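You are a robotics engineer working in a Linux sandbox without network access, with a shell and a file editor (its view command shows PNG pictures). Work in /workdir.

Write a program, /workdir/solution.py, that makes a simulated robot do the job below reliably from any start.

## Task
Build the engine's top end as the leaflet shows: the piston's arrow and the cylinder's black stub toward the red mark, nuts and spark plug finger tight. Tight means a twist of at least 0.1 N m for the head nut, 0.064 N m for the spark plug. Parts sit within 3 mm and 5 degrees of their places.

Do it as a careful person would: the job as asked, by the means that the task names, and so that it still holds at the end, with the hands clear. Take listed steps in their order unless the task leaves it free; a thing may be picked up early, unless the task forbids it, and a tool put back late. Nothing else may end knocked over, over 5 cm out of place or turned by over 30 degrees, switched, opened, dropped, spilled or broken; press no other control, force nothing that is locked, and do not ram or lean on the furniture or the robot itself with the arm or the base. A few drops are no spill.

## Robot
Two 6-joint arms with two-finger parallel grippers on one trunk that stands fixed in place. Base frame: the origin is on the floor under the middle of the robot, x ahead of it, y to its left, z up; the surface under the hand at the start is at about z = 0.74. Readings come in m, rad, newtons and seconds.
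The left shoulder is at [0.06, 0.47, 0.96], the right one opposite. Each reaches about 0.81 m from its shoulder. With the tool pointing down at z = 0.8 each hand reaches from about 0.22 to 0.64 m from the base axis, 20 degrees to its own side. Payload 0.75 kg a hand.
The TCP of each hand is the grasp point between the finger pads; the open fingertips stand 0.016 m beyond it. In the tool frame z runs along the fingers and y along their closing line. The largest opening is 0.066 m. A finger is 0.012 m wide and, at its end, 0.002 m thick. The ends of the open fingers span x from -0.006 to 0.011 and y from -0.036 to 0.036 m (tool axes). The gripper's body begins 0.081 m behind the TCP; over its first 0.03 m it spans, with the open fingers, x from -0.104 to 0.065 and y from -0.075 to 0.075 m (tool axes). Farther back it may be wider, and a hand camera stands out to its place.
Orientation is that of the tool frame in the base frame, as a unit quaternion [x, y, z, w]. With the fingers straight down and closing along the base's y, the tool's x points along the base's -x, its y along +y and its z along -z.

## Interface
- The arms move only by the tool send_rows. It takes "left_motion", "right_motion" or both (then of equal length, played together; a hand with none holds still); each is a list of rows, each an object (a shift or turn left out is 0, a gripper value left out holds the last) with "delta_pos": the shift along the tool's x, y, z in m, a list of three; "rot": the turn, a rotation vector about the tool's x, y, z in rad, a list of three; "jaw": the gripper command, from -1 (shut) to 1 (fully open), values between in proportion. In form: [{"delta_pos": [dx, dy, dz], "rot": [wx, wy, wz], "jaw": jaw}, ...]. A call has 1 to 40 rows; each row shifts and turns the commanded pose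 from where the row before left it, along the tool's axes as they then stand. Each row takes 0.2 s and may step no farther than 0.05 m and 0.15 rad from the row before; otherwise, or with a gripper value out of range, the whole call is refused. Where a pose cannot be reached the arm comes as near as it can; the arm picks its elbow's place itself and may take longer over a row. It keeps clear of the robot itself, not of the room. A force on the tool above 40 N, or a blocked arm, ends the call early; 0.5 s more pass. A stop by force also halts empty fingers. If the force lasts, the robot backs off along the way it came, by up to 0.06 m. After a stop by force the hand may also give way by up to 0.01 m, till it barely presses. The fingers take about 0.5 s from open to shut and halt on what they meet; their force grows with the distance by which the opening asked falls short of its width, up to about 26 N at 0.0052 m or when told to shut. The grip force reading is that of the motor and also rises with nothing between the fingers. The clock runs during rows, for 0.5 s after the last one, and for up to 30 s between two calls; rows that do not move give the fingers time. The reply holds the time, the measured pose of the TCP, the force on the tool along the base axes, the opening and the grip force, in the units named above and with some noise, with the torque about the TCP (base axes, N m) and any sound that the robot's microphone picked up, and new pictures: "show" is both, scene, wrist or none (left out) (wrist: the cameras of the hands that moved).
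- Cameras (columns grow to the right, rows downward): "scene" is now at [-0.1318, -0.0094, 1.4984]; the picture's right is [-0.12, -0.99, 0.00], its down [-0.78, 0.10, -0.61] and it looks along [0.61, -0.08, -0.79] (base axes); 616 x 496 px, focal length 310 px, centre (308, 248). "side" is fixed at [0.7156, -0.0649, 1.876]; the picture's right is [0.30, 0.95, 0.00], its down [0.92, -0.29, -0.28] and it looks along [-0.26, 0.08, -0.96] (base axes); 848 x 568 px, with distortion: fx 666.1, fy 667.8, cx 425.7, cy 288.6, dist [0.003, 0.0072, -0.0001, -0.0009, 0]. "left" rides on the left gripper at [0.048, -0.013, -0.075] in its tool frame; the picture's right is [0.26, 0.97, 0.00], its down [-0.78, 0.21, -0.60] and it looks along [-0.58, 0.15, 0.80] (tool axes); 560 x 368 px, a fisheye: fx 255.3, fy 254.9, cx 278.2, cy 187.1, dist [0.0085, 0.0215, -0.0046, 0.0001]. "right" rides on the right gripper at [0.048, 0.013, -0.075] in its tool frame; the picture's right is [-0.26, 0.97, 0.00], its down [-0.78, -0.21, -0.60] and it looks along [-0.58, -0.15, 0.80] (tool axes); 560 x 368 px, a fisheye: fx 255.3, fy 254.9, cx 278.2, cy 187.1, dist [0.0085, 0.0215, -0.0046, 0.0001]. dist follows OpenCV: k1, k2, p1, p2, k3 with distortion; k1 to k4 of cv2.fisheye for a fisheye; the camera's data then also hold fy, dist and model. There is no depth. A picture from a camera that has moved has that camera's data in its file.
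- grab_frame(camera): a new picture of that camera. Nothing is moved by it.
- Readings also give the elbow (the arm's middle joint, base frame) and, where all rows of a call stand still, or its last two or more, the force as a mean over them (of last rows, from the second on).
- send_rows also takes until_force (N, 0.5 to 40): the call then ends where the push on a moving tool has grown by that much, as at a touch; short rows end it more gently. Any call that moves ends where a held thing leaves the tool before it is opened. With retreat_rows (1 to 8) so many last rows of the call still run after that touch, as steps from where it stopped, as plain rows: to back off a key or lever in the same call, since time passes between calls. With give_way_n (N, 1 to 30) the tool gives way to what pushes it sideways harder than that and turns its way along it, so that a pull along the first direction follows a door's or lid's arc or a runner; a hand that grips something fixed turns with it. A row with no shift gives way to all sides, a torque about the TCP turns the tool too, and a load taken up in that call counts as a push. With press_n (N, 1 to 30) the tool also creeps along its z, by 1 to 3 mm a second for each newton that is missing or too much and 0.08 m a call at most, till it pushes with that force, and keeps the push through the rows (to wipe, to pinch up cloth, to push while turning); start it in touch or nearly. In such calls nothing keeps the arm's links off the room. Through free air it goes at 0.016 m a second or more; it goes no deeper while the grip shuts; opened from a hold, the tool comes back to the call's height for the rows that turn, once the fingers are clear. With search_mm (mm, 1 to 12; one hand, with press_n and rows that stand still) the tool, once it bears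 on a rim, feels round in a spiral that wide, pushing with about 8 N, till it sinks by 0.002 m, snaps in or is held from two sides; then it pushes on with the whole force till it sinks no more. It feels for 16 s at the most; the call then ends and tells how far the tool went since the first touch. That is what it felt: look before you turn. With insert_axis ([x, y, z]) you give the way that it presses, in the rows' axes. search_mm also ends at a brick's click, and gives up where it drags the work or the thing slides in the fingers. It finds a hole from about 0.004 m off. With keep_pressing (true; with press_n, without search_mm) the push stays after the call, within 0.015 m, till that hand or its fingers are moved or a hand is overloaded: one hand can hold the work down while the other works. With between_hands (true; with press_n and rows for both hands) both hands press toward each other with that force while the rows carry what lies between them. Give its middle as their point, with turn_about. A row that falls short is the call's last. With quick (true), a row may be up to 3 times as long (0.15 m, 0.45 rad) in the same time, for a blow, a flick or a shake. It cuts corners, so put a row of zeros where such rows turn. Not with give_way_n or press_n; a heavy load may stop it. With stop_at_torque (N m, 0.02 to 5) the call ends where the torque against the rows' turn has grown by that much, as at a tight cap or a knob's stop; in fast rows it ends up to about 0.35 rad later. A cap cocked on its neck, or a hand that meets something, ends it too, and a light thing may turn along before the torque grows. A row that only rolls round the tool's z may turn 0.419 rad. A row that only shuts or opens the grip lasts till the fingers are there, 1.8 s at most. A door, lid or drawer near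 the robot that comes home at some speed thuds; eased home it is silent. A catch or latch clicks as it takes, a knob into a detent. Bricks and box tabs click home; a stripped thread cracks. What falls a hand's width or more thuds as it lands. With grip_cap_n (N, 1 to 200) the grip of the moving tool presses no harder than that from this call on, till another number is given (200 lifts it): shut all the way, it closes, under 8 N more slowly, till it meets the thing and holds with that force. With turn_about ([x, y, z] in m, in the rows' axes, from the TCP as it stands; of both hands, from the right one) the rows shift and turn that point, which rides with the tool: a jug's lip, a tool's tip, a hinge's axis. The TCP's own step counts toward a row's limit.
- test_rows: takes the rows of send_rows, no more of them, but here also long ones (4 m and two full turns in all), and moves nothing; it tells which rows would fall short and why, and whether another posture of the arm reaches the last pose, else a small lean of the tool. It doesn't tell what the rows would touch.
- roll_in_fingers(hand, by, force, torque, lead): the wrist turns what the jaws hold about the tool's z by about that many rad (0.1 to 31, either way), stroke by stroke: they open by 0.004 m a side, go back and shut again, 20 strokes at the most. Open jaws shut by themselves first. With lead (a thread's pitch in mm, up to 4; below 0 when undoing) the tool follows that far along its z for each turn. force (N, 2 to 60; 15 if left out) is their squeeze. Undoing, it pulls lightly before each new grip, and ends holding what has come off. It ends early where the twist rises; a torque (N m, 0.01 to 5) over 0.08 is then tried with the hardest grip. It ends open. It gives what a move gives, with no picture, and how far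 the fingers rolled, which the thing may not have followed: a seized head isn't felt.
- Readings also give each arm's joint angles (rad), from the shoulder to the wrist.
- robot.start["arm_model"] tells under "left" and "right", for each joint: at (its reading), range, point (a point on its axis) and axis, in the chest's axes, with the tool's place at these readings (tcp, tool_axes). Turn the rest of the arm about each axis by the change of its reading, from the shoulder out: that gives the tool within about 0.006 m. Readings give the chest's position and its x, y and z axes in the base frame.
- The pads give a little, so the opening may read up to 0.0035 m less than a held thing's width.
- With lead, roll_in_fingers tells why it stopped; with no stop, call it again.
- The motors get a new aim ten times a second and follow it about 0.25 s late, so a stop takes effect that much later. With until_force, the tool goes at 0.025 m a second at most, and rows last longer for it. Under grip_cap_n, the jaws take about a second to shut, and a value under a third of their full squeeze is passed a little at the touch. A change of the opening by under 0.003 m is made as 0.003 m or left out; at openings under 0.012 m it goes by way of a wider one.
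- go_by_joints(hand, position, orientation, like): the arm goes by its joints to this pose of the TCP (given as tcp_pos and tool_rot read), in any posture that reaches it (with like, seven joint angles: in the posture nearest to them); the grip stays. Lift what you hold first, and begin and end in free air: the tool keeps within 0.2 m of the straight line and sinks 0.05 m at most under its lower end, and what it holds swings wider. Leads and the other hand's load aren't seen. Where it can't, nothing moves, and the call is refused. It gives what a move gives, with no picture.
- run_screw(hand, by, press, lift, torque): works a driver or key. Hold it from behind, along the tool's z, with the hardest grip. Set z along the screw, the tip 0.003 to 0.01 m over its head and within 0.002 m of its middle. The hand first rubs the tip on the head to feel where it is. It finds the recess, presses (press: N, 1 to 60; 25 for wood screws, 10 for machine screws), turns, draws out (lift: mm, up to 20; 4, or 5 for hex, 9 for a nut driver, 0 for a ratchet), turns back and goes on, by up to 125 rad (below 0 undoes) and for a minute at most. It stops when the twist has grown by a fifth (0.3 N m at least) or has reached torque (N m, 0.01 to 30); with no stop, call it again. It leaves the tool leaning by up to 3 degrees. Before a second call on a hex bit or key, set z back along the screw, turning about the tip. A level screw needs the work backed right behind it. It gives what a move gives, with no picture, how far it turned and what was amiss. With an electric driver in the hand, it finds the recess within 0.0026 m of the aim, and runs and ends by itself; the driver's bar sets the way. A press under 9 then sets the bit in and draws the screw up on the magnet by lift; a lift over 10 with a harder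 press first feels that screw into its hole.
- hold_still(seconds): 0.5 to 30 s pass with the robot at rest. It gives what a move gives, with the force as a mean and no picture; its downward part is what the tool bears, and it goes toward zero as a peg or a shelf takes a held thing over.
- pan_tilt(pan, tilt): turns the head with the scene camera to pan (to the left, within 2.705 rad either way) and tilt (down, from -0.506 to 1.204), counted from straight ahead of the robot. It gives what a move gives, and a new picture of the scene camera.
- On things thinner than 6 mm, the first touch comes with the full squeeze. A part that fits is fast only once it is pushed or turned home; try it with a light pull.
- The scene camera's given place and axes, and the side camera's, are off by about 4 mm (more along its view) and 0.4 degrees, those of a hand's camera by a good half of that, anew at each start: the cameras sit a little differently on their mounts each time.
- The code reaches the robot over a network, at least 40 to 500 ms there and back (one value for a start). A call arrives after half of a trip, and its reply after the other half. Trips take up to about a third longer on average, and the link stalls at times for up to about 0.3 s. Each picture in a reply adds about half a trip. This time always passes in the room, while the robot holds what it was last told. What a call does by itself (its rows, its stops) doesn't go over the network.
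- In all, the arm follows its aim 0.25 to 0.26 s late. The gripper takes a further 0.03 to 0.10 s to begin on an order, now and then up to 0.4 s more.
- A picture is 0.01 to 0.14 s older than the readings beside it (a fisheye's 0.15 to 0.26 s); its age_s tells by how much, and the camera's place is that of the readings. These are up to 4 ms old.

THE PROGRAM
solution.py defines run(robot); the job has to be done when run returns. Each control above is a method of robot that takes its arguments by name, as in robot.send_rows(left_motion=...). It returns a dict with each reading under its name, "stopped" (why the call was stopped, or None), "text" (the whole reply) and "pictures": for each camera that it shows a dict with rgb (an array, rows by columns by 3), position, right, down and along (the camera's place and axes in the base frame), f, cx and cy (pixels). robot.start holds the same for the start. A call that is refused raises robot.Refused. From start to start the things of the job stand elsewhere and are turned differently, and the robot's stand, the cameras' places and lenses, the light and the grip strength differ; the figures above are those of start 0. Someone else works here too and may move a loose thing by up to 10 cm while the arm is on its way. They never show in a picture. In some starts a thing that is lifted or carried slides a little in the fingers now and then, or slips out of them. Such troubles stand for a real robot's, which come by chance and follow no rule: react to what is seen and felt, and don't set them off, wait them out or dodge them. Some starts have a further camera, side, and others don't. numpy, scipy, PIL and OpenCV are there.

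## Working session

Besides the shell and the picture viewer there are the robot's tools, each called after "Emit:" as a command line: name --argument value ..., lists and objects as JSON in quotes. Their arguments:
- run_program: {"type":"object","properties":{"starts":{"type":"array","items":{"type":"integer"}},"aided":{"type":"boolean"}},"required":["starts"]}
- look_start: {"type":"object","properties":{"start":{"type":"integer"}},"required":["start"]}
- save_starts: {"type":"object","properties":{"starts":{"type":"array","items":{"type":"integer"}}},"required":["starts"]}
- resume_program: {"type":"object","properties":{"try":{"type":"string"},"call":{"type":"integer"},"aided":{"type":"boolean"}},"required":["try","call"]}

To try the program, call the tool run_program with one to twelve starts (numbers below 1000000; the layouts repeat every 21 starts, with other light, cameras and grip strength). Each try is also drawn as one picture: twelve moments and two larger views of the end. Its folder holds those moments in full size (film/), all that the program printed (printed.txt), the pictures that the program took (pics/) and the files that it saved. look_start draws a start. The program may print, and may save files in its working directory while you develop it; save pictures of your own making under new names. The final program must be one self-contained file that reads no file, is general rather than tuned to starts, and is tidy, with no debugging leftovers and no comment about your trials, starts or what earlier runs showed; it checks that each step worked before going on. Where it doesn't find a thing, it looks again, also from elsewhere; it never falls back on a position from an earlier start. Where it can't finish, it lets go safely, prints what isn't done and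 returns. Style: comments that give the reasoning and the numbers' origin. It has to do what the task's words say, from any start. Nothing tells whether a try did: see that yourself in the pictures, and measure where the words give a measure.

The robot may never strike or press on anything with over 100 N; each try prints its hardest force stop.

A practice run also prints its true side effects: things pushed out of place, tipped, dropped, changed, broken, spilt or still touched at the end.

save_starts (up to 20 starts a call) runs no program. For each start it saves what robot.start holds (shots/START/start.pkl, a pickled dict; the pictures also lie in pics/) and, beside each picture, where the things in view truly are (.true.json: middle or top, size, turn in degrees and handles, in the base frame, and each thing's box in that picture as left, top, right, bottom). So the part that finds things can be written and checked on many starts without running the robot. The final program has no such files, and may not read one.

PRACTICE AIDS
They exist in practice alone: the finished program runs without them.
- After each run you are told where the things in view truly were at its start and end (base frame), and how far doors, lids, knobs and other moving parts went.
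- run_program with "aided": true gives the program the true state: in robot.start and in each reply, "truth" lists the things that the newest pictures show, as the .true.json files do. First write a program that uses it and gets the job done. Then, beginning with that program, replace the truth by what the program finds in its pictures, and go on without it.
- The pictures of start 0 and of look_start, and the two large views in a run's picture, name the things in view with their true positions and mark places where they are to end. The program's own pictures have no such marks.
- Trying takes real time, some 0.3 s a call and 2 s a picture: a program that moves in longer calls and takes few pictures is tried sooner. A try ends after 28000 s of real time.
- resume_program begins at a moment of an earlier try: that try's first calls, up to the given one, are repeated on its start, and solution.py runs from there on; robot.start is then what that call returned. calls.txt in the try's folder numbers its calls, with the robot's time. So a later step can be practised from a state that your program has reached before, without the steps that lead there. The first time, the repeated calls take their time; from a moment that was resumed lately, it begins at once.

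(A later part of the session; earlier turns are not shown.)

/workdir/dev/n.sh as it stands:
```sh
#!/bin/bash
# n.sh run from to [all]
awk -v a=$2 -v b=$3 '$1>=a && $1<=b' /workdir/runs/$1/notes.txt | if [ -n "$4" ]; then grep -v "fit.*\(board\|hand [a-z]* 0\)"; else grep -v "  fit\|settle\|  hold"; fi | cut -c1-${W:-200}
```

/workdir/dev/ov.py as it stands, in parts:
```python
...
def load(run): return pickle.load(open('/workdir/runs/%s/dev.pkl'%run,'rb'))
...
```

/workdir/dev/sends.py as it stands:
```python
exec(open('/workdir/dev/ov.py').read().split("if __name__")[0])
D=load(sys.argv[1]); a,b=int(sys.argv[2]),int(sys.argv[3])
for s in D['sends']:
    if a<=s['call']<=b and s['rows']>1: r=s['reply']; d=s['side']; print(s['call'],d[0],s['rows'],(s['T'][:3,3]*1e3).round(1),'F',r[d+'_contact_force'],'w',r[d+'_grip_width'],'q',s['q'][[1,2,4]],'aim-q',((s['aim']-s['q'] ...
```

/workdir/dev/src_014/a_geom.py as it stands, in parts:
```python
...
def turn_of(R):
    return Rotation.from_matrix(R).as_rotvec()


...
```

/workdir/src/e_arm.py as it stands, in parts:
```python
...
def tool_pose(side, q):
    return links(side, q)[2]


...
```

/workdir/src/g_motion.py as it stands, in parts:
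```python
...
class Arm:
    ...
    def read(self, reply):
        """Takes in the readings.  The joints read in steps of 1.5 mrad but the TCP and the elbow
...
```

```bash
cd /workdir; python dev/sends.py 016_start10 715 742 | cut -c1-220; python dev/sends.py 016_start12 826 846 | cut -c1-220
```

```text
715 r 2 [ 447.8 -175.4  932.4] F [1.9, 1.9, 0.5] w 0.0137 q [0.495 1.293 1.354] aim-q [ 25. -30.  40.  -8. -12.  25.] lead [ 26. -31.  40. -10. -14.  31.] 
717 r 9 [ 447.3 -175.4  978.8] F [1.2, -0.3, -8.2] w 0.0217 q [0.473 1.174 1.501] aim-q [ 30. -54.  30.  -5.  -5.  41.] lead [ 26. -31.  40. -10. -14.  31.] 
719 l 14 [ 360.3  425.9 1024.7] F [11.9, -3.1, 3.4] w 0.0627 q [-0.363  2.096  1.124] aim-q [-17.  -8.  -1.  34.   2. -34.] lead [  4.  -4. -16.   6.   6.  -2.] 
721 r 13 [ 577.9 -407.1  785.4] F [3.6, 0.1, 5.1] w 0.0657 q [0.918 1.078 1.317] aim-q [  2. -52. 121.  -4. -65.  -4.] lead [ 26. -31.  40. -10. -14.  31.] 
723 r 17 [ 532.2 -371.7  794.2] F [2.6, 0.4, 6.1] w 0.0657 q [0.575 1.782 0.649] aim-q [ 25. -14.  57. -39.  -3.  59.] lead [ 26. -31.  40. -10. -14.  31.] 
726 r 13 [ 557.6 -406.   809.6] F [-12.5, -1.8, 4.6] w 0.0266 q [0.543 1.714 0.567] aim-q [ 13. -25.  57. -39. -28.  49.] lead [ 26. -31.  40. -10. -14.  31.] 
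727 r 8 [ 561.3 -406.9  800. ] F [-13.2, -1.9, 4.8] w 0.0266 q [0.572 1.7   0.553] aim-q [ 14. -26.  60. -52. -30.  66.] lead [ 26. -31.  40. -10. -14.  31.] 
728 r 12 [ 565.2 -414.4  806.3] F [-12.7, -1.7, 4.9] w 0.0266 q [0.557 1.711 0.528] aim-q [ 13. -24.  53. -49. -19.  59.] lead [ 12. -44.  45. -31. -27.  43.] 
729 r 11 [ 565.2 -414.4  806.6] F [-12.7, -2.0, 4.5] w 0.0266 q [0.555 1.714 0.524] aim-q [ 14. -23.  50. -58. -15.  66.] lead [ 13. -44.  45. -40. -27.  45.] 
731 r 10 [ 573.3 -416.4  784. ] F [-11.6, -1.5, 4.8] w 0.0266 q [0.619 1.69  0.471] aim-q [ 13. -25.  58. -68. -27.  79.] lead [ 14. -44.  45. -45. -25.  45.] 
732 r 11 [ 575.7 -415.8  785.1] F [-13.0, -1.7, 5.1] w 0.0266 q [0.62  1.688 0.463] aim-q [ 13. -26.  60. -68. -28.  79.] lead [ 14. -45.  45. -45. -34.  45.] 
733 r 11 [ 575.2 -415.3  785.4] F [-13.3, -1.3, 6.3] w 0.0266 q [0.617 1.693 0.457] aim-q [ 12. -24.  55. -61. -23.  70.] lead [ 14. -45.  45. -45. -35.  45.] 
735 r 11 [ 574.5 -416.3  784.9] F [-12.6, -1.5, 5.3] w 0.0266 q [0.614 1.702 0.443] aim-q [ 14. -24.  58. -77. -26.  86.] lead [ 13. -44.  45. -45. -32.  45.] 
736 r 11 [ 575.6 -415.8  784.4] F [-12.0, -1.3, 6.0] w 0.0266 q [0.618 1.698 0.443] aim-q [ 13. -28.  62. -69. -28.  80.] lead [ 15. -44.  45. -45. -35.  45.] 
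737 r 11 [ 575.8 -415.6  785.4] F [-13.3, -2.3, 5.7] w 0.0266 q [0.615 1.701 0.438] aim-q [ 14. -25.  59. -75. -25.  85.] lead [ 15. -45.  45. -45. -36.  45.] 
738 r 7 [ 581.5 -415.4  770.2] F [-12.1, -2.6, 5.9] w 0.0266 q [0.663 1.671 0.422] aim-q [ 12. -26.  61. -75. -26.  79.] lead [ 15. -45.  45. -45. -34.  45.] 
739 r 11 [ 581.4 -416.3  769.6] F [-13.2, 0.5, 5.1] w 0.0266 q [0.664 1.672 0.42 ] aim-q [ 12. -27.  60. -74. -26.  79.] lead [ 13. -45.  45. -45. -35.  45.] 
740 r 11 [ 582.  -416.3  770.4] F [-13.2, -1.5, 5.6] w 0.0266 q [0.664 1.669 0.423] aim-q [ 12. -26.  63. -76. -28.  81.] lead [ 13. -45.  45. -45. -34.  45.] 
742 r 2 [ 582.6 -416.4  770.3] F [-10.9, -0.6, 5.8] w 0.0 q [0.665 1.667 0.422] aim-q [ 13. -28.  65. -80. -27.  87.] lead [ 12. -45.  45. -45. -36.  45.] 
827 r 18 [ 532.8 -585.2  779.5] F [3.5, -1.0, 4.8] w 0.066 q [0.763 1.419 1.113] aim-q [ 15. -49. 109.  -5. -57.   6.] lead [42. -6.  6.  4. -6. 42.] 
830 r 28 [ 527.3 -589.7  804.5] F [-12.4, 7.0, 4.5] w 0.0271 q [0.672 1.513 1.068] aim-q [ 17. -51.  97. -12. -64.  10.] lead [42. -6.  6.  4. -6. 42.] 
831 r 12 [ 525.7 -584.8  791.9] F [-13.9, 4.8, 4.6] w 0.0271 q [0.692 1.526 1.044] aim-q [ 22. -52. 100.  -6. -65.   4.] lead [42. -6.  6.  4. -6. 42.] 
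832 r 15 [ 522.  -599.9  801.4] F [2.7, -2.8, 5.9] w 0.0271 q [0.645 1.571 0.99 ] aim-q [ 21. -43.  94.  -8. -50.   3.] lead [ 18. -45.  45.  -8. -45.   8.] 
833 r 14 [ 522.9 -600.1  801.8] F [2.5, -2.7, 5.9] w 0.0271 q [0.649 1.561 1.   ] aim-q [ 21. -48. 104.  -4. -59.  -0.] lead [ 18. -45.  45.  -8. -45.   2.] 
835 r 9 [ 529.2 -591.4  778.9] F [-11.4, 4.0, 4.2] w 0.0271 q [0.708 1.54  0.972] aim-q [ 21. -52.  98.  -5. -60.   1.] lead [ 19. -45.  45.  -5. -45.  -3.] 
836 r 11 [ 529.8 -591.8  780.6] F [-10.6, 2.4, 5.3] w 0.0271 q [0.704 1.543 0.969] aim-q [ 22. -47.  95.  -5. -57.   1.] lead [ 19. -45.  45.  -4. -45.  -6.] 
837 r 11 [ 527.7 -590.8  779.6] F [-13.2, 3.9, 6.1] w 0.0271 q [0.703 1.548 0.972] aim-q [ 23. -47.  90.  -8. -61.   1.] lead [ 19. -45.  45.  -4. -45.  -5.] 
839 r 11 [ 528.2 -591.4  779.9] F [-13.9, 5.3, 5.6] w 0.0271 q [0.708 1.537 0.984] aim-q [ 24. -49.  96.  -5. -66.   3.] lead [ 19. -45.  45.  -6. -45.  -6.] 
840 r 11 [ 529.6 -590.7  781.2] F [-12.8, 4.9, 5.5] w 0.0271 q [0.708 1.531 0.988] aim-q [ 23. -49. 101.  -5. -70.  -2.] lead [ 21. -45.  45.  -5. -45.  -4.] 
841 r 11 [ 528.7 -589.4  779.6] F [-13.1, 4.9, 4.8] w 0.0271 q [0.708 1.537 0.983] aim-q [ 19. -50.  96.  -2. -65.  -5.] lead [ 20. -45.  45.  -4. -45.  -8.] 
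842 r 9 [ 533.6 -589.4  771.3] F [-10.7, 1.0, 10.7] w 0.0267 q [0.727 1.537 0.945] aim-q [ 28. -36.  95.  -9. -60.  -2.] lead [ 18. -45.  45.  -3. -45. -11.] 
843 r 11 [ 534.6 -587.5  771.4] F [-11.8, 0.4, 10.0] w 0.0267 q [0.726 1.536 0.942] aim-q [ 27. -35.  96.  -1. -56.  -5.] lead [ 25. -45.  45.  -7. -45.  -8.] 
844 r 11 [ 533.8 -584.4  771.4] F [-10.5, 0.7, 9.1] w 0.0271 q [0.725 1.54  0.946] aim-q [ 25. -34.  92.  -8. -61.  -1.] lead [ 25. -45.  45.  -3. -45.  -9.] 
846 r 2 [ 533.8 -581.1  767.8] F [-3.7, -0.2, 5.4] w 0.0 q [0.733 1.539 0.944] aim-q [ 19. -42.  93.  -9. -59.  -0.] lead [ 23. -45.  45.  -5. -45.  -8.] 
```

```bash
cd /workdir; cat > dev/drift.py <<'E'
exec(open('/workdir/dev/ov.py').read().split("if __name__")[0])
D=load(sys.argv[1]); a,b,st=map(int,sys.argv[2:5]); n=0
for s in D['sends']:
    if s['side']=='right' and a<=s['call']<=b and s['rows']>1:
        n+=1
        if n%st==0 or s['reply']['stopped']:
            A,B=tool_pose('right',s['aim']),tool_pose('right',s['q'])
            print(s['call'],s['rows'],'aim-q mm',((A-B)[:3,3]*1e3).round(1),'mrad',(turn_of(A[:3,:3]@B[:3,:3].T)*1e3).round(),'w',s['reply']['right_grip_width'],'q',s['q'].round(2),'STOP' if s['reply']['stopped'] else '')
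E
python dev/drift.py 016_start12 440 830 9; sed -n 520,526p runs/016_start12/calls.txt | cut -c1-400
```

```text
452 14 aim-q mm [-3.4  1.8 -2. ] mrad [ 0. 10.  4.] w 0.0578 q [0.61 0.53 1.22 0.14 1.32 2.09] 
468 23 aim-q mm [-6.6  2.3 -3.6] mrad [-5. 16.  4.] w 0.0627 q [ 0.33  0.41  2.02  0.19  0.85 -2.42] 
482 7 aim-q mm [ 1.   5.  10.7] mrad [ 12. -21.   2.] w 0.0122 q [ 0.55  0.38  2.11 -0.26  0.75  1.97] 
496 14 aim-q mm [-3.6  2.3 -3.1] mrad [1. 8. 3.] w 0.0122 q [ 0.56  0.57  1.15  0.15  1.37 -1.1 ] 
510 15 aim-q mm [-7.   5.2 -3.4] mrad [1. 9. 4.] w 0.0221 q [ 0.55  0.56  1.14  0.15  1.4  -1.11] 
521 22 aim-q mm [-1.6  3.7 -0.1] mrad [7. 5. 4.] w 0.0221 q [ 0.55  0.56  1.18  0.15  1.35 -1.1 ] 
531 19 aim-q mm [-0.9  3.7 -0.8] mrad [-5.  3. -8.] w 0.0122 q [ 0.67  0.58  1.16 -0.17  1.37  1.16] 
541 22 aim-q mm [-0.1  5.8 -1.2] mrad [ 1.  3. -0.] w 0.0221 q [ 0.55  0.56  1.19  0.15  1.34 -1.12] 
551 2 aim-q mm [ 0.3  5.2 -2.3] mrad [ -3.  -2. -11.] w 0.0122 q [ 0.66  0.55  1.21 -0.15  1.31  0.89] 
560 2 aim-q mm [-0.7  5.6 -2.4] mrad [-6. -0. -6.] w 0.0122 q [ 0.66  0.55  1.21 -0.15  1.31  0.89] 
569 2 aim-q mm [ 0.8  5.9 -2.6] mrad [ -5.  -2. -14.] w 0.0122 q [ 0.66  0.55  1.22 -0.15  1.3   0.89] 
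587 5 aim-q mm [ 2.1  9.1 18.4] mrad [ 10. -30.  -3.] w 0.0271 q [ 0.34  0.79  1.25  0.38  1.06 -1.48] 
599 7 aim-q mm [ 2.   4.9 20.2] mrad [  8. -30.  -6.] w 0.0122 q [ 0.36  0.79  1.23  0.39  1.06 -1.46] 
613 14 aim-q mm [-3.1  5.2 -4.8] mrad [ 4. 10. -5.] w 0.0122 q [ 0.61  0.51  1.27  0.35  1.25 -1.31] 
629 13 aim-q mm [-5.1  7.8 -5.6] mrad [-0. 13.  3.] w 0.0221 q [ 0.68  0.56  1.17  0.15  1.36 -1.17] 
639 19 aim-q mm [-3.4  6.7 -0.5] mrad [-1. -2. -6.] w 0.0122 q [ 0.8   0.6   1.12 -0.18  1.42  1.29] 
649 19 aim-q mm [-3.   7.3 -2.9] mrad [-6. -0. -7.] w 0.0122 q [ 0.8   0.6   1.13 -0.18  1.41  1.29] 
659 22 aim-q mm [-4.6  7.1 -3.4] mrad [3. 8. 2.] w 0.0221 q [ 0.69  0.55  1.2   0.13  1.32 -0.98] 
669 2 aim-q mm [-3.6  8.8 -3.4] mrad [-5.  3. -7.] w 0.0122 q [ 0.77  0.52  1.27 -0.1   1.24  0.47] 
678 2 aim-q mm [-3.5  9.5 -3. ] mrad [-1. -1. -7.] w 0.0122 q [ 0.77  0.52  1.27 -0.09  1.24  0.47] 
687 2 aim-q mm [-4.6  8.9 -3.8] mrad [-11.   7.  -4.] w 0.0122 q [ 0.77  0.51  1.28 -0.09  1.22  0.47] 
701 13 aim-q mm [-9.1  8.8 -6.4] mrad [-10.  16.   0.] w 0.0657 q [ 0.41  0.5   1.67  0.    1.17 -0.06] 
718 8 aim-q mm [-6.1  8.  -5.9] mrad [ 3. 11. -0.] w 0.0267 q [ 0.76  0.48  2.24 -1.51  0.61 -0.78] 
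733 15 aim-q mm [-6.4  5.8 -6.6] mrad [-7. 14. -7.] w 0.0122 q [ 0.34  0.71  1.15  0.82  1.7  -2.1 ] 
745 18 aim-q mm [-6.4  4.8  4.6] mrad [ -1.  -3. -11.] w 0.0122 q [ 0.4   0.23  1.99  1.27  0.69 -1.86] 
760 17 aim-q mm [-5.2  6.3 11.1] mrad [ 14. -23. -10.] w 0.0122 q [0.65 0.5  1.27 0.   1.41 2.33] 
770 18 aim-q mm [-6.2  9.6 10.6] mrad [ 13. -23. -15.] w 0.0122 q [0.65 0.49 1.28 0.   1.4  2.32] 
780 2 aim-q mm [-9.2 13.6 -3. ] mrad [-3.  1.  8.] w 0.0221 q [ 0.65  0.52  1.25 -0.    1.41  0.24] 
790 21 aim-q mm [-10.6  14.4  -4.8] mrad [-5.  7. 13.] w 0.0221 q [ 0.65  0.52  1.25 -0.    1.41  0.25] 
800 21 aim-q mm [-12.3  17.4  -5.4] mrad [-6.  4.  8.] w 0.0221 q [ 0.65  0.52  1.26 -0.    1.4   0.24] 
809 21 aim-q mm [-13.9  16.9  -5.4] mrad [-10.   5.   3.] w 0.0221 q [ 0.65  0.52  1.25 -0.    1.4   0.24] 
819 2 aim-q mm [-13.   16.1   1.3] mrad [ 2. -5.  3.] w 0.0135 q [0.65 0.5  1.3  0.01 1.38 2.31] 
520 1507.8 s send_rows
521 1513.3 s send_rows
522 1518.3 s send_rows
523 1523.8 s send_rows
524 1524.9 s send_rows
525 1530.4 s send_rows
526 1535.9 s send_rows
```

```bash
cd /workdir; cat dev/plancheck.py dev/why.py; cat > dev/stops.py <<'E'
exec(open('/workdir/dev/ov.py').read().split("if __name__")[0])
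for r in sorted(glob.glob('/workdir/runs/'+sys.argv[1])):
    D=load(r.split('/')[-1]); out=[]; low=[]
    for s in D['sends']:
        st=s['reply']['stopped']
        if st and 'force' in st and s['side'] in st: out.append('%d:%s q2 %.2f w%.0f'%(s['call'],s['side'][0],s['q'][2],1e3*s['reply'][s['side']+'_grip_width']))
        elif s['rows']>1 and s['q'][2]<0.8: low.append(round(float(s['q'][2]),2))
    print(r[-11:],out,'| ok',sorted(low)[:12],len(low))
E
python dev/stops.py '01[56]_*'
```

```text
exec(open('/workdir/dev/plan.py').read())
def mount(job,p,T): p.set(T,doubt(1,1),job.engine); p.trust=2
for n in map(int,sys.argv[1:]):
    job=real(n); R,L=job.right,job.left; out=[]; t0=time.time()
    def chk(p,arm,g):
        if not p.trust: out.append('%s:unseen'%p.kind.name); return
        g=g+p.kind.costs; pl=job.plan(p,arm,g,g.min()+3); fb=np.isinf(pl.cost)
        if fb: pl=job.plan(p,arm,g,g.min()+3,-2*MM); out.append('FB')
        out.append('%s:%.1f/%.1f%s'%(p.kind.name[:6].replace(' ',''),g.min(),pl.cost,'' if pl.arm is None else ('-relay'+pl.arm.side[0] if pl.place is not None else '-over' if pl.arm is not arm else '')))
    def stack(k,seat,drop):
        p=job.part(k); rise=(STUD_TOP+12-seat-drop)*MM
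        chk(p,R,job.goal_costs(R,p,pose((seat+drop)*MM*Z)@k.turns,-rise*Z).min(0)); mount(job,p,pose(seat*MM*Z))
    stack(BASE_GASKET,DECK,8); stack(PISTON,EYE-PIN_HOLE,4.5)
    p=job.part(PIN); home=pose(EYE*MM*Z,rz(np.pi/2)); chk(p,L,job.goal_costs(L,p,shifted(home,-0.0175*Y)@PIN.turns,0.032*Y).min(0)); mount(job,p,home)
    stack(CYLINDER,DECK+SHEET,-1); stack(HEAD_GASKET,HEAD_SEAT-SHEET,8); stack(HEAD,HEAD_SEAT,-1)
    nuts=sorted([p for p in job.parts if p.kind is NUT],key=lambda nut:abs(norm(nut.middle - SHOULDER['right']) - 0.45) + 0.2 * (nut.T[2, 2] < 0.8) + (not nut.trust))
    for p,at,top,seat,h in [(q,STUDS[k],STUD_TOP,HEAD_SEAT+HEAD_TOP,13) for q,k in zip(nuts,(0,3,1,2))]+[(job.part(PLUG),(0,0),HEAD_SEAT+BOSS,HEAD_SEAT+BOSS-PLUG_THREAD,23)]:
        T=pose(np.r_[at,top]*MM); S=pose(np.r_[at,seat]*MM); chk(p,R,job.stroke_costs(R,p,[T],p.kind.grips,p.kind.widths).min((0,1)))
        o=np.array([g[0] for g in grips([(0,0,h)],[0],PITCHES,2,0)]); c=job.stroke_costs(R,p,[T,S],o,np.full(len(o),p.kind.widths[0])); i=np.unravel_index(c.argmin(),c.shape); out[-1]+='(%.1f L%d p%d)'%(c.min(),i[0],PITCHES[i[2]]); mount(job,p,S)
    print(n,'%.0fs'%(time.time()-t0),' '.join(out),flush=True)
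# why is there no grip: best min-gap per grip, reachability
exec(open('/workdir/dev/plan.py').read())
def why(job,p,gone=()):
    for g in gone: job.part(g).trust=0
    T=p.T; kind=p.kind
    print(kind.name,'middle',p.middle,'z axis',T[:3,2],'x axis',T[:3,0],'low %.1f'%((carry(T,kind.shape.corners)[:,2].min()-TABLE)/MM))
    for arm in job.arms:
        tool=T@kind.grips; poses=np.concatenate([tool[:,None]@APPROACH,shifted(tool,0.025*Z)[:,None]],1); q=joints_for(arm.side,poses); st=arm.strain(q).max(1); ok=np.flatnonzero(np.isfinite(st))
        if not len(ok): print('  ',arm.side,'out of reach'); continue
        obs=job.obstacles(arm,[p],other_arm=False)
        def g(o,op): return np.min([clearance(arm.side,q[ok,k],op[ok],o,None,0.008) for k in range(5)],0)
        gall=np.minimum(g(obs+[(kind.walls,T)],kind.openings),clearance(arm.side,q[ok,0],kind.widths[ok],obs,None,0.008))
        for i in np.argsort(-gall+st[ok]*1e-4)[:2]:
            k=ok[i]; parts={'table':g([],kind.openings)[i],'self':g([(kind.walls,T)],kind.openings)[i]}
            for t in job.things:
                if t is not p: parts[_label(t)]=min(parts.get(_label(t),1),g([(t.shape,t.T)],kind.openings)[i],g([(t.shape,t.T)],kind.widths)[i])
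            print('  ',arm.side,'n',len(ok),grip_name(kind.grips[k]),'w%.0f'%(kind.widths[k]/MM),'toolz',tool[k,:3,2],'strain %.1f gap %.1f'%(st[k],gall[i]/MM),{a:round(float(b/MM),1) for a,b in parts.items() if b<min(parts['table'],0.005) or a=='table'})
if __name__=='__main__':
  for a in sys.argv[1:]:
    n,k=a.split(':'); job=real(int(n)); print('L',n,end=' ')
    order=[BASE_GASKET,PISTON,PIN,CYLINDER,HEAD_GASKET,HEAD]; K={x.name:x for x in PARTS}[k]
    gone=order[:order.index(K)] if K in order else order
    ps=[p for p in job.parts if p.kind is K]
    if K is NUT: ps=[p for p in ps if p.T[2,2]<0.8] or ps
    if K is PLUG:
        for p in job.parts: p.trust*=p.kind is not NUT
    for p in ps: why(job,p,gone)
/015_start0 [] | ok [0.6, 0.66, 0.66, 0.67, 0.68, 0.69, 0.72, 0.72, 0.72, 0.73, 0.74, 0.74] 46
/015_start1 [] | ok [0.64, 0.67, 0.69, 0.69, 0.69, 0.69, 0.7, 0.73, 0.74, 0.74, 0.74, 0.75] 29
015_start10 [] | ok [0.61, 0.63, 0.64, 0.64, 0.65, 0.65, 0.65, 0.65, 0.66, 0.66, 0.66, 0.66] 30
015_start12 [] | ok [0.59, 0.6, 0.6, 0.61, 0.61, 0.61, 0.62, 0.62, 0.63, 0.63, 0.63, 0.63] 48
015_start14 [] | ok [0.61, 0.63, 0.63, 0.64, 0.64, 0.64, 0.65, 0.65, 0.66, 0.66, 0.66, 0.67] 41
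015_start16 [] | ok [0.55, 0.57, 0.6, 0.6, 0.64, 0.65, 0.66, 0.67, 0.67, 0.67, 0.68, 0.68] 46
015_start17 [] | ok [0.61, 0.61, 0.62, 0.62, 0.62, 0.63, 0.63, 0.63, 0.63, 0.63, 0.63, 0.64] 63
/015_start2 [] | ok [0.62, 0.62, 0.62, 0.63, 0.63, 0.63, 0.64, 0.64, 0.65, 0.65, 0.65, 0.65] 66
015_start20 [] | ok [0.62, 0.62, 0.63, 0.64, 0.64, 0.64, 0.64, 0.64, 0.64, 0.64, 0.65, 0.65] 42
/015_start5 [] | ok [0.61, 0.61, 0.64, 0.68, 0.69, 0.73, 0.73, 0.73, 0.73, 0.73, 0.74, 0.74] 33
/015_start6 [] | ok [0.64, 0.67, 0.68, 0.68, 0.69, 0.69, 0.7, 0.7, 0.7, 0.71, 0.71, 0.72] 42
/015_start9 [] | ok [0.66, 0.69, 0.69, 0.7, 0.7, 0.71, 0.72, 0.72, 0.73, 0.74, 0.74, 0.74] 35
/016_start0 ['261:l q2 0.94 w58', '262:l q2 0.96 w58'] | ok [0.7, 0.73, 0.76, 0.76, 0.78, 0.78, 0.79] 7
/016_start1 [] | ok [0.64, 0.67, 0.68, 0.7, 0.71, 0.72, 0.74, 0.74, 0.76, 0.78, 0.78, 0.78] 19
016_start10 [] | ok [0.65, 0.71] 2
016_start12 [] | ok [0.58, 0.6, 0.66, 0.69, 0.69, 0.69, 0.79] 7
016_start17 ['240:l q2 0.52 w23', '241:l q2 0.55 w23', '242:l q2 0.58 w23', '243:l q2 0.60 w23', '244:l q2 0.60 w23', '245:l q2 0.61 w23', '246:l q2 0.62 w23', '247:l q2 0.62 w23', '248:l q2 0.62 w23'] | ok [0.5, 0.52, 0.52, 0.62, 0.64, 0.64, 0.65, 0.67, 0.68, 0.69, 0.69, 0.69] 25
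/016_start2 [] | ok [0.57, 0.58, 0.58, 0.6, 0.64, 0.64, 0.64, 0.65, 0.65, 0.65, 0.65, 0.65] 32
016_start20 [] | ok [0.63, 0.74, 0.79, 0.8] 4
/016_start5 ['321:r q2 0.53 w58', '322:r q2 0.56 w58', '336:r q2 0.62 w58', '337:r q2 0.60 w58', '339:r q2 0.61 w58', '348:r q2 0.64 w58', '851:r q2 1.21 w12'] | ok [0.53, 0.54, 0.61, 0.61, 0.63, 0.63, 0.64, 0.64, 0.64, 0.65, 0.65, 0.65] 50
```

```bash
cd /workdir; python dev/sends.py 016_start0 252 268 | cut -c1-200; dev/n.sh 016_start0 250 268 | grep -v "TEXT" | cut -c1-210; python dev/sends.py 016_start5 305 350 | cut -c1-200;  dev/n.sh 016_start5 285 330 | grep -v "TEXT\|STOPPED" | cut -c1-210
```

```text
252 l 11 [569.9 280.7 795.3] F [-13.2, 3.1, 6.7] w 0.0658 q [0.687 1.769 0.666] aim-q [  2.  16. -10.   8.  -9.  -5.] lead [ 4.  0.  2. -8.  0. 21.] 
253 l 11 [570.9 281.5 795.6] F [-12.1, 2.7, 6.8] w 0.0658 q [0.688 1.765 0.67 ] aim-q [  1.  15.  -9.   9. -11.  -4.] lead [ 5.  0. -0. -4.  1. 17.] 
255 l 2 [571.8 281.2 795.8] F [-9.8, 2.6, 5.5] w 0.0577 q [0.689 1.762 0.665] aim-q [ 3. 14. -5.  5. -6. -0.] lead [ 5.  0. -0. -4.  1. 17.] 
256 l 7 [567.6 281.6 805.1] F [15.1, -1.2, -15.0] w 0.0577 q [0.656 1.777 0.665] aim-q [  4. -35.  -2.  17.   6. -10.] lead [ 5.  0. -0. -4.  1. 17.] 
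257 l 6 [557.7 298.  833.9] F [12.4, -2.7, -13.7] w 0.0577 q [0.561 1.835 0.693] aim-q [  7. -32.  -0.   7.   6.  -2.] lead [ 5.  0. -0. -4.  1. 17.] 
258 l 32 [ 326.6 -188.3  811.6] F [-14.7, 20.9, 4.4] w 0.0577 q [1.05  0.952 0.496] aim-q [  0.  -1.   1. -31.   2.  24.] lead [ 5.  0. -0. -4.  1. 17.] 
260 l 7 [ 326.8 -188.7  795.8] F [-9.9, 17.8, 6.3] w 0.0577 q [1.087 0.927 0.497] aim-q [ -3.  -1.   6. -43.  -6.  29.] lead [ 5.  0. -0. -4.  1. 17.] 
261 l 16 [ 323.7 -186.8  796. ] F [3.7, -5.2, -1.5] w 0.0577 q [1.077 0.943 0.501] aim-q [0. 0. 0. 0. 0. 0.] lead [ -2. -22.   8. -13.   1.   5.] STOP
262 l 17 [ 320.6 -186.3  795.9] F [1.9, -4.2, -0.6] w 0.0577 q [1.073 0.956 0.506] aim-q [0. 0. 0. 0. 0. 0.] lead [ -2. -22.   8. -13.   1.   5.] STOP
263 l 6 [ 320.9 -192.9  795.1] F [-10.3, 18.9, 7.4] w 0.0577 q [1.094 0.934 0.486] aim-q [ -3.  10.  -8. -12.  -8.  10.] lead [ -2. -22.   8. -13.   1.   5.] 
264 l 3 [ 320.9 -193.   794.9] F [13.5, -21.9, -10.2] w 0.0577 q [1.093 0.937 0.483] aim-q [ -1. -22.   5.  -3.   5.  -7.] lead [ -2. -22.   8. -13.   1.   5.] 
266 l 14 [ 319.7 -153.5  830.5] F [10.6, -19.2, -9.8] w 0.0627 q [0.89  1.232 0.483] aim-q [  3. -32.  13. -20.   3.  25.] lead [ -2. -22.   8. -13.   1.   5.] 
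267 l 21 [ 352.4  422.9 1024.9] F [13.0, -2.5, 1.3] w 0.0627 q [-0.406  2.129  1.146] aim-q [-22.   0.   1.  38.  -6. -33.] lead [ -2. -22.   8. -13.   1.   5.] 
268 r 8 [ 283.6 -226.8  857.1] F [-5.8, -6.8, 3.8] w 0.066 q [0.13  2.139 0.908] aim-q [ 5. -2.  5. -4. -7.  1.] lead [  2. -16.   3.   2.   2.  -4.] 
 255  597 grip cylinder left at[ 8.  0. 39.] az0 p55 width 0.0577 off [0.1 -0.0 0.2 0.1 -0.5 -0.1] [-0.6 0.5 0.7 -0.0 -0.4 0.1] TRUE [-317.   96.   32.] yaw -52.0/-53 tilt 7/7 est-true [ 3.7  5.9 -0.6
 257  601 route fails at 0.025 left [[-0.099  0.573  1.822 -1.447  0.662  1.949]
 261  617 STOPPED stopped in row 9 (left hand): the force on the tool passed its limit at 40 N (the readings are from after the stop); the commanded pose is now the measured one
 262  619 STOPPED stopped in row 9 (left hand): the force on the tool passed its limit at 40 N (the readings are from after the stop); the commanded pose is now the measured one
 263  621 put at [0.4 -2.0 1.8 -0.4 -0.2 -0.1]
305 r 28 [340.1   0.8 840.4] F [-7.7, -10.5, 2.1] w 0.066 q [0.961 0.786 1.57 ] aim-q [ 2. 16. -7.  7. -1.  4.] lead [ 0. -4. -2.  4.  0. -6.] 
306 r 13 [338.1  -0.8 828.9] F [3.9, 5.7, 5.7] w 0.066 q [0.977 0.794 1.562] aim-q [  5.   0.  27.   6. -22.   1.] lead [ 0. -4. -2.  4.  0. -6.] 
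308 r 15 [330.6  -0.7 805.2] F [4.9, 6.0, 5.1] w 0.066 q [0.983 0.863 1.484] aim-q [  1.   7.  12.  10. -12.  -3.] lead [ 0. -4. -2.  4.  0. -6.] 
309 r 16 [332.6   0.3 808.5] F [5.4, 5.4, 4.9] w 0.066 q [0.983 0.851 1.491] aim-q [  4.   6.  16.   6. -13.   0.] lead [-1. -6. -9.  4.  5. -3.] 
311 r 14 [327.9   0.3 793.2] F [1.9, -0.2, 3.4] w 0.066 q [0.993 0.884 1.449] aim-q [  2.   7.  15.   9. -14.  -2.] lead [-1. -6. -9.  4.  5. -3.] 
313 r 2 [327.7   0.3 792.8] F [10.5, 14.9, 9.1] w 0.0577 q [0.993 0.886 1.447] aim-q [  3.   7.  13.   6. -12.  -2.] lead [-1. -6. -9.  4.  5. -3.] 
314 r 8 [326.3  -1.2 805.7] F [-2.4, -2.6, -12.8] w 0.0577 q [0.982 0.865 1.496] aim-q [ -3. -44.  -6.   8.   0.   2.] lead [-1. -6. -9.  4.  5. -3.] 
315 r 6 [334.1  -2.1 840.8] F [-2.2, -1.7, -12.0] w 0.0577 q [0.965 0.778 1.604] aim-q [ -2. -48.  -2.   5.  -5.   4.] lead [-1. -6. -9.  4.  5. -3.] 
317 r 22 [467.7 -39.9 972.2] F [-20.8, -19.0, -8.2] w 0.0577 q [0.861 0.536 1.614] aim-q [ -1. -27.  45.   3. -37.   2.] lead [-1. -6. -9.  4.  5. -3.] 
318 l 17 [372.6 -43.7 921.7] F [-3.3, 18.4, 2.3] w 0.0627 q [0.721 1.284 1.035] aim-q [-7.  9.  5.  9.  2. -9.] lead [-3. -8. -3.  3.  3. -1.] 
320 r 11 [467.6 -40.4 972.5] F [26.3, 24.2, 4.0] w 0.0577 q [0.863 0.527 1.622] aim-q [ -0. -64.  52.  -6. -36.  -1.] lead [-1. -6. -9.  4.  5. -3.] 
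321 r 13 [465.9 -40.7 980.1] F [-9.1, -7.9, -4.5] w 0.0577 q [0.848 0.53  1.625] aim-q [0. 0. 0. 0. 0. 0.] lead [  1. -28.  16.   1. -10.   2.] STOP
322 r 11 [464.2 -41.  980.5] F [-1.7, -1.6, -1.1] w 0.0577 q [0.832 0.559 1.611] aim-q [0. 0. 0. 0. 0. 0.] lead [  1. -28.  16.   1. -10.   2.] STOP
323 r 10 [463.4 -41.7 968.9] F [26.4, 24.5, 2.6] w 0.0577 q [0.785 0.69  1.513] aim-q [ -3. -17. -40.   3.  22.   0.] lead [  1. -28.  16.   1. -10.   2.] 
324 r 14 [466.8 -41.1 971.4] F [27.2, 26.3, 3.5] w 0.0577 q [0.801 0.651 1.531] aim-q [ -3. -11. -49.   4.  28.   1.] lead [ -2.  -5. -32.   1.  14.   4.] 
326 r 13 [466.7 -41.8 974.6] F [24.1, 24.0, 4.2] w 0.0577 q [0.8   0.644 1.54 ] aim-q [ -1. -15. -30.   1.  12.  -3.] lead [ -2.  -5. -32.   1.  14.   4.] 
327 r 14 [466.6 -40.8 966.3] F [28.4, 27.2, 2.9] w 0.0577 q [0.799 0.674 1.512] aim-q [ -2. -14. -44.   2.  26.   2.] lead [ -1.  -5. -16.  -0.   0.   1.] 
328 r 13 [466.4 -42.1 969.1] F [27.0, 25.5, 3.5] w 0.0577 q [0.798 0.665 1.525] aim-q [ -1. -13. -44.   1.  22.   2.] lead [ -1.  -5. -25.  -0.   9.   2.] 
329 r 14 [466.8 -41.  974.1] F [25.3, 23.5, 3.8] w 0.0577 q [0.802 0.641 1.539] aim-q [ -2. -12. -31.   3.  14.  -3.] lead [ -1.  -1. -35.  -0.  15.   4.] 
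331 r 14 [466.9 -41.5 967.7] F [28.5, 26.4, 2.8] w 0.0577 q [0.8   0.664 1.521] aim-q [ -2. -11. -47.   6.  26.  -0.] lead [ -0.  -4. -19.  -0.   3.   1.] 
332 r 13 [466.3 -41.2 974.8] F [24.9, 23.3, 3.9] w 0.0577 q [0.803 0.637 1.544] aim-q [  1. -10. -32.  -2.  13.   3.] lead [  1.  -2. -31.  -1.  13.   5.] 
333 r 14 [465.7 -41.2 967.1] F [27.7, 26.6, 3.1] w 0.0577 q [0.802 0.664 1.525] aim-q [ -2. -10. -46.   2.  22.   5.] lead [  1.  -3. -19.  -1.   3.   2.] 
334 r 13 [467.3 -42.2 970.5] F [21.2, 19.3, 0.6] w 0.0577 q [0.806 0.645 1.538] aim-q [  1.  -7. -48.   1.  22.   7.] lead [ -0.   4. -39.  -1.  16.   4.] 
336 r 14 [465.2 -41.1 972.3] F [-21.5, -21.7, -11.4] w 0.0577 q [0.813 0.625 1.558] aim-q [0. 0. 0. 0. 0. 0.] lead [  1.   5. -39.  -2.  15.   6.] STOP
337 r 12 [467.5 -38.2 969.1] F [-22.4, -22.0, -11.8] w 0.0577 q [0.83  0.604 1.556] aim-q [0. 0. 0. 0. 0. 0.] lead [  1.   5. -39.  -2.  15.   6.] STOP
338 r 11 [467.7 -37.7 969.3] F [27.2, 26.7, 2.8] w 0.0577 q [0.828 0.607 1.551] aim-q [ -3. -33.  -2.   3.   3.  -2.] lead [  1.   5. -39.  -2.  15.   6.] 
339 r 14 [467.1 -39.6 971.6] F [-24.9, -23.0, -11.7] w 0.0577 q [0.824 0.607 1.56 ] aim-q [0. 0. 0. 0. 0. 0.] lead [ -1. -12. -10.  -1.   3.   1.] STOP
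341 r 11 [467.4 -40.3 965.9] F [23.9, 24.0, 7.5] w 0.0577 q [0.791 0.69  1.494] aim-q [ -3. -22.   2.   4.  -1.  -3.] lead [ -1. -12. -10.  -1.   3.   1.] 
342 r 8 [466.9 -40.1 973.8] F [-4.9, -4.5, -12.6] w 0.0577 q [0.793 0.66  1.52 ] aim-q [ -2. -28. -25.   1.  13.   1.] lead [ -1. -12. -10.  -1.   3.   1.] 
343 r 14 [467.6 -39.9 968.2] F [29.0, 26.7, 2.9] w 0.0577 q [0.816 0.635 1.538] aim-q [ -2. -38.   1.   0.   2.   0.] lead [ -1. -12. -10.  -1.   3.   1.] 
344 r 13 [466.8 -42.7 969.5] F [29.1, 26.9, 3.8] w 0.0577 q [0.801 0.658 1.532] aim-q [ -0. -32. -11.   1.   7.  -4.] lead [ -1. -21.   1.  -1.   2.  -0.] 
345 r 14 [466.5 -40.5 969.9] F [28.6, 25.8, 3.2] w 0.0577 q [0.806 0.648 1.533] aim-q [ -2. -31. -15.   0.  13.   1.] lead [  0. -15. -12.  -1.   8.   3.] 
346 r 14 [466.9 -42.2 969.7] F [27.8, 26.7, 3.3] w 0.0577 q [0.806 0.647 1.539] aim-q [ -3. -33. -10.   9.   5.  -7.] lead [ -1. -17.  -9.  -1.   7.   2.] 
348 r 12 [466.5 -40.9 970.3] F [-24.1, -22.2, -12.0] w 0.0577 q [0.809 0.641 1.54 ] aim-q [0. 0. 0. 0. 0. 0.] lead [  1. -12. -18.  -1.  11.   4.] STOP
349 r 10 [467.  -39.8 972. ] F [26.6, 25.6, 3.3] w 0.0577 q [0.812 0.629 1.544] aim-q [ -3. -41.  11.   5.  -5.  -1.] lead [  1. -12. -18.  -1.  11.   4.] 
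350 r 13 [466.6 -40.7 970.7] F [28.2, 25.1, 3.2] w 0.0577 q [0.803 0.649 1.532] aim-q [ -4. -39.   9.   8.  -3.  -6.] lead [  0. -20.   0.  -1.   1.   1.] 
 287  736 put at [-0.8 1.9 1.3 -0.2 0.3 -0.3]
 292  747   inspect 292_left cylinder 0.82 False False
 294  752   inspect 294_left cylinder 0.88 True [1.224 0.361]
 296  761   inspect 296_left cylinder 0.78 True [0.312 0.751]
 298  768 stub 298_left -1 0.4417 TRUE [ -42. -136.   27.] yaw -1.0/-0 tilt 0/0 est-true [-2.   1.6  0.4]
 300  773 stub 300_left 1 0.4417 TRUE [ -42. -136.   27.] yaw -1.0/-0 tilt 0/0 est-true [-2.   1.6  0.4]
 302  777 stub 302_left -1 0.9811 TRUE [ -42. -136.   27.] yaw -1.0/-0 tilt 0/0 est-true [-2.   1.6  0.5]
 302  777 plan cylinder direct 4.934 0.5044 [0.6, 0.6] -> 4.934 right False TRUE [ -42. -136.   27.] yaw -1.0/-0 tilt 0/0 est-true [-2.   1.6  0.5]
 313  808 grip cylinder right at[-3.  0. 35.] az180 p15 width 0.0577 off [0.2 -0.4 -0.9 -0.2 -0.2 -0.4] [0.2 -0.4 -0.4 -0.1 -0.3 -0.3] TRUE [ -43. -136.   27.] yaw -1.0/-0 tilt 0/0 est-true [-1.9  0.8
 316  812 bring cylinder 2.935
 325  841 align [0.3 0.6 1.5 0.2 0.4 -0.2] TRUE [  9.  -3. 204.] yaw -90.0/-90 tilt 0/0 est-true [3.2 8.2 1. ]
 330  858 align [-0.0 0.4 3.8 0.4 0.4 -0.2] TRUE [  8.  -3. 207.] yaw -90.0/-90 tilt 0/1 est-true [2.9 7.5 0.3]
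```

```bash
cd /workdir; grep -H " stub " runs/016_*/notes.txt | sed 's/runs.016_//; s/.notes.txt//' | cut -c1-130; cat dev/stub.py
```

```text
start0: 239  563 stub 239_left -1 0.6285 TRUE [-317.   95.   32.] yaw -53.0/-52 tilt 7/7 est-true [ 4.7  6.1 -0.3]
start0: 241  568 stub 241_left 1 0.6285 TRUE [-317.   95.   32.] yaw -53.0/-53 tilt 7/7 est-true [ 4.8  6.  -0.3]
start0: 243  573 stub 243_left -1 1.108 TRUE [-317.   95.   32.] yaw -53.0/-53 tilt 7/7 est-true [ 4.7  6.  -0.4]
start0: 273  647 stub 273_right -1 -0.1882 TRUE [ 159. -155.   27.] yaw -90.0/90 tilt 0/0 est-true [ 7.6  5.4 -0. ]
start0: 275  653 stub 275_right 1 -0.5214 TRUE [ 159. -155.   27.] yaw -90.0/90 tilt 0/0 est-true [ 7.6  5.4 -0.1]
start0: 277  658 stub 277_right -1 -0.5214 TRUE [ 159. -155.   27.] yaw -90.0/90 tilt 0/0 est-true [ 7.7  5.5 -0.1]
start0: 279  661 stub 279_right 1 -1.067 TRUE [ 159. -155.   27.] yaw -90.0/90 tilt 0/0 est-true [ 7.7  5.5 -0.1]
start10: 245  642 stub 245_left -1 0.5654 TRUE [-251.  110.   31.] yaw -24.0/-25 tilt 9/9 est-true [-1.9  1.   2.7]
start10: 247  645 stub 247_left 1 0.5654 TRUE [-252.  110.   31.] yaw -24.0/-25 tilt 9/9 est-true [-1.7  0.7  2.6]
start10: 249  649 stub 249_left -1 1.147 TRUE [-252.  110.   31.] yaw -24.0/-25 tilt 9/9 est-true [-1.6  0.6  2.5]
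start10: 275  708 stub 275_right 1 -0.3494 TRUE [-105. -143.   27.] yaw -105.0/-106 tilt 0/0 est-true [2.5 5.  0.9]
start10: 277  712 stub 277_right -1 -0.3494 TRUE [-105. -143.   27.] yaw -105.0/-106 tilt 0/0 est-true [2.4 5.  1. ]
start10: 279  716 stub 279_right 1 -0.6496 TRUE [-105. -143.   27.] yaw -105.0/-106 tilt 0/0 est-true [2.5 5.  0.9]
start10: 281  722 stub 281_right -1 -0.6496 TRUE [-105. -143.   27.] yaw -105.0/-105 tilt 0/0 est-true [2.6 5.2 1. ]
start12: 311  898 stub 311_left -1 0.2856 TRUE [-410.   17.   36.] yaw -107.0/-107 tilt 10/11 est-true [ 6.   7.4 -1.4]
start12: 313  902 stub 313_left 1 0.2856 TRUE [-411.   17.   36.] yaw -107.0/-107 tilt 10/11 est-true [ 5.9  7.4 -1.3]
start12: 315  907 stub 315_left -1 0.2856 TRUE [-410.   17.   36.] yaw -107.0/-107 tilt 10/11 est-true [ 5.8  7.5 -1.3]
start12: 317  911 stub 317_left 1 0.2856 TRUE [-410.   17.   36.] yaw -107.0/-107 tilt 10/11 est-true [ 5.8  7.4 -1.3]
start12: 349 1002 stub 349_right -1 0.5465 TRUE [-101. -149.   27.] yaw -90.0/90 tilt 0/1 est-true [ 5.3  7.3 -0.2]
start12: 351 1006 stub 351_right 1 0.5465 TRUE [-101. -149.   27.] yaw -90.0/90 tilt 0/1 est-true [ 5.3  7.2 -0.2]
start12: 353 1010 stub 353_right -1 0.7866 TRUE [-101. -149.   27.] yaw -90.0/90 tilt 0/1 est-true [ 5.4  7.2 -0.3]
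start12: 355 1017 stub 355_right 1 0.2586 TRUE [-101. -149.   27.] yaw -90.0/90 tilt 0/1 est-true [ 5.4  7.3 -0.2]
start17: 227  568 stub 227_left 1 0.9501 TRUE [-254.  127.   28.] yaw 90.0/89 tilt 0/0 est-true [ 2.  -6.9 -0.6]
start2: 177  505 stub 177_left 1 -0.5834 TRUE [-152.  -97.   37.] yaw -12.0/168 tilt 0/0 est-true [-3.7  2.7  0.4]
start2: 179  510 stub 179_left -1 -0.5834 TRUE [-152.  -97.   37.] yaw -12.0/168 tilt 0/0 est-true [-3.7  2.7  0.4]
start2: 181  515 stub 181_left 1 -1.012 TRUE [-152.  -97.   37.] yaw -12.0/168 tilt 0/0 est-true [-3.8  2.6  0.4]
start5: 228  583 stub 228_left -1 0.4568 TRUE [-143.  113.   32.] yaw 3.0/3 tilt 10/10 est-true [-1.7  3.   1.6]
start5: 230  587 stub 230_left 1 0.4568 TRUE [-143.  113.   32.] yaw 3.0/3 tilt 10/10 est-true [-1.8  3.1  1.6]
start5: 232  592 stub 232_left -1 0.9149 TRUE [-143.  113.   32.] yaw 3.0/3 tilt 10/10 est-true [-1.8  3.   1.6]
start5: 262  667 stub 262_right -1 0.3842 TRUE [ -40. -144.   27.] yaw -91.0/89 tilt 0/0 est-true [4.1 7.  0.2]
start5: 264  671 stub 264_right 1 0.3842 TRUE [ -40. -144.   27.] yaw -91.0/89 tilt 0/1 est-true [4.1 7.  0.2]
start5: 266  675 stub 266_right -1 0.722 TRUE [ -40. -144.   27.] yaw -91.0/89 tilt 0/1 est-true [4.1 7.  0.2]
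start5: 268  682 stub 268_right 1 0.722 TRUE [ -40. -144.   27.] yaw -91.0/89 tilt 0/1 est-true [4.1 7.1 0.2]
start5: 298  768 stub 298_left -1 0.4417 TRUE [ -42. -136.   27.] yaw -1.0/-0 tilt 0/0 est-true [-2.   1.6  0.4]
start5: 300  773 stub 300_left 1 0.4417 TRUE [ -42. -136.   27.] yaw -1.0/-0 tilt 0/0 est-true [-2.   1.6  0.4]
start5: 302  777 stub 302_left -1 0.9811 TRUE [ -42. -136.   27.] yaw -1.0/-0 tilt 0/0 est-true [-2.   1.6  0.5]
exec(open('/workdir/dev/det.py').read())
for r in sorted(glob.glob('runs/01[34]_*')):
    D=load(r[5:])
    for f in D['fits']:
        if f['what']=='cylinder' and f['good']:
            v=view_of(D,f['pic']); v.T=f['cam']; v.blank(v.covered([(eval(k),T) for k,T in f['covers'] if k],3)) if f['held']==False and carry(f['cam']@f['T'],CYLINDER.shape.middle)[2]<0.81 else None
            e=inv(f['T'])[:3,3]; s=stub_evidence(v,f['T'])
            if s: print(r[5:],f['pic'],f['held'],(e*1e3).round(),'%.2f'%s)
```

```bash
cd /workdir; OMP_NUM_THREADS=1 python dev/ov.py 016_start10 245 247 275 277 279 281 016_start12 311 313 349 351 355 016_start5 262 264 016_start0 273 275 279 -w cylinder -s 1.6 -r 130 -g 1.2 -o
```

```text
(no output)
```

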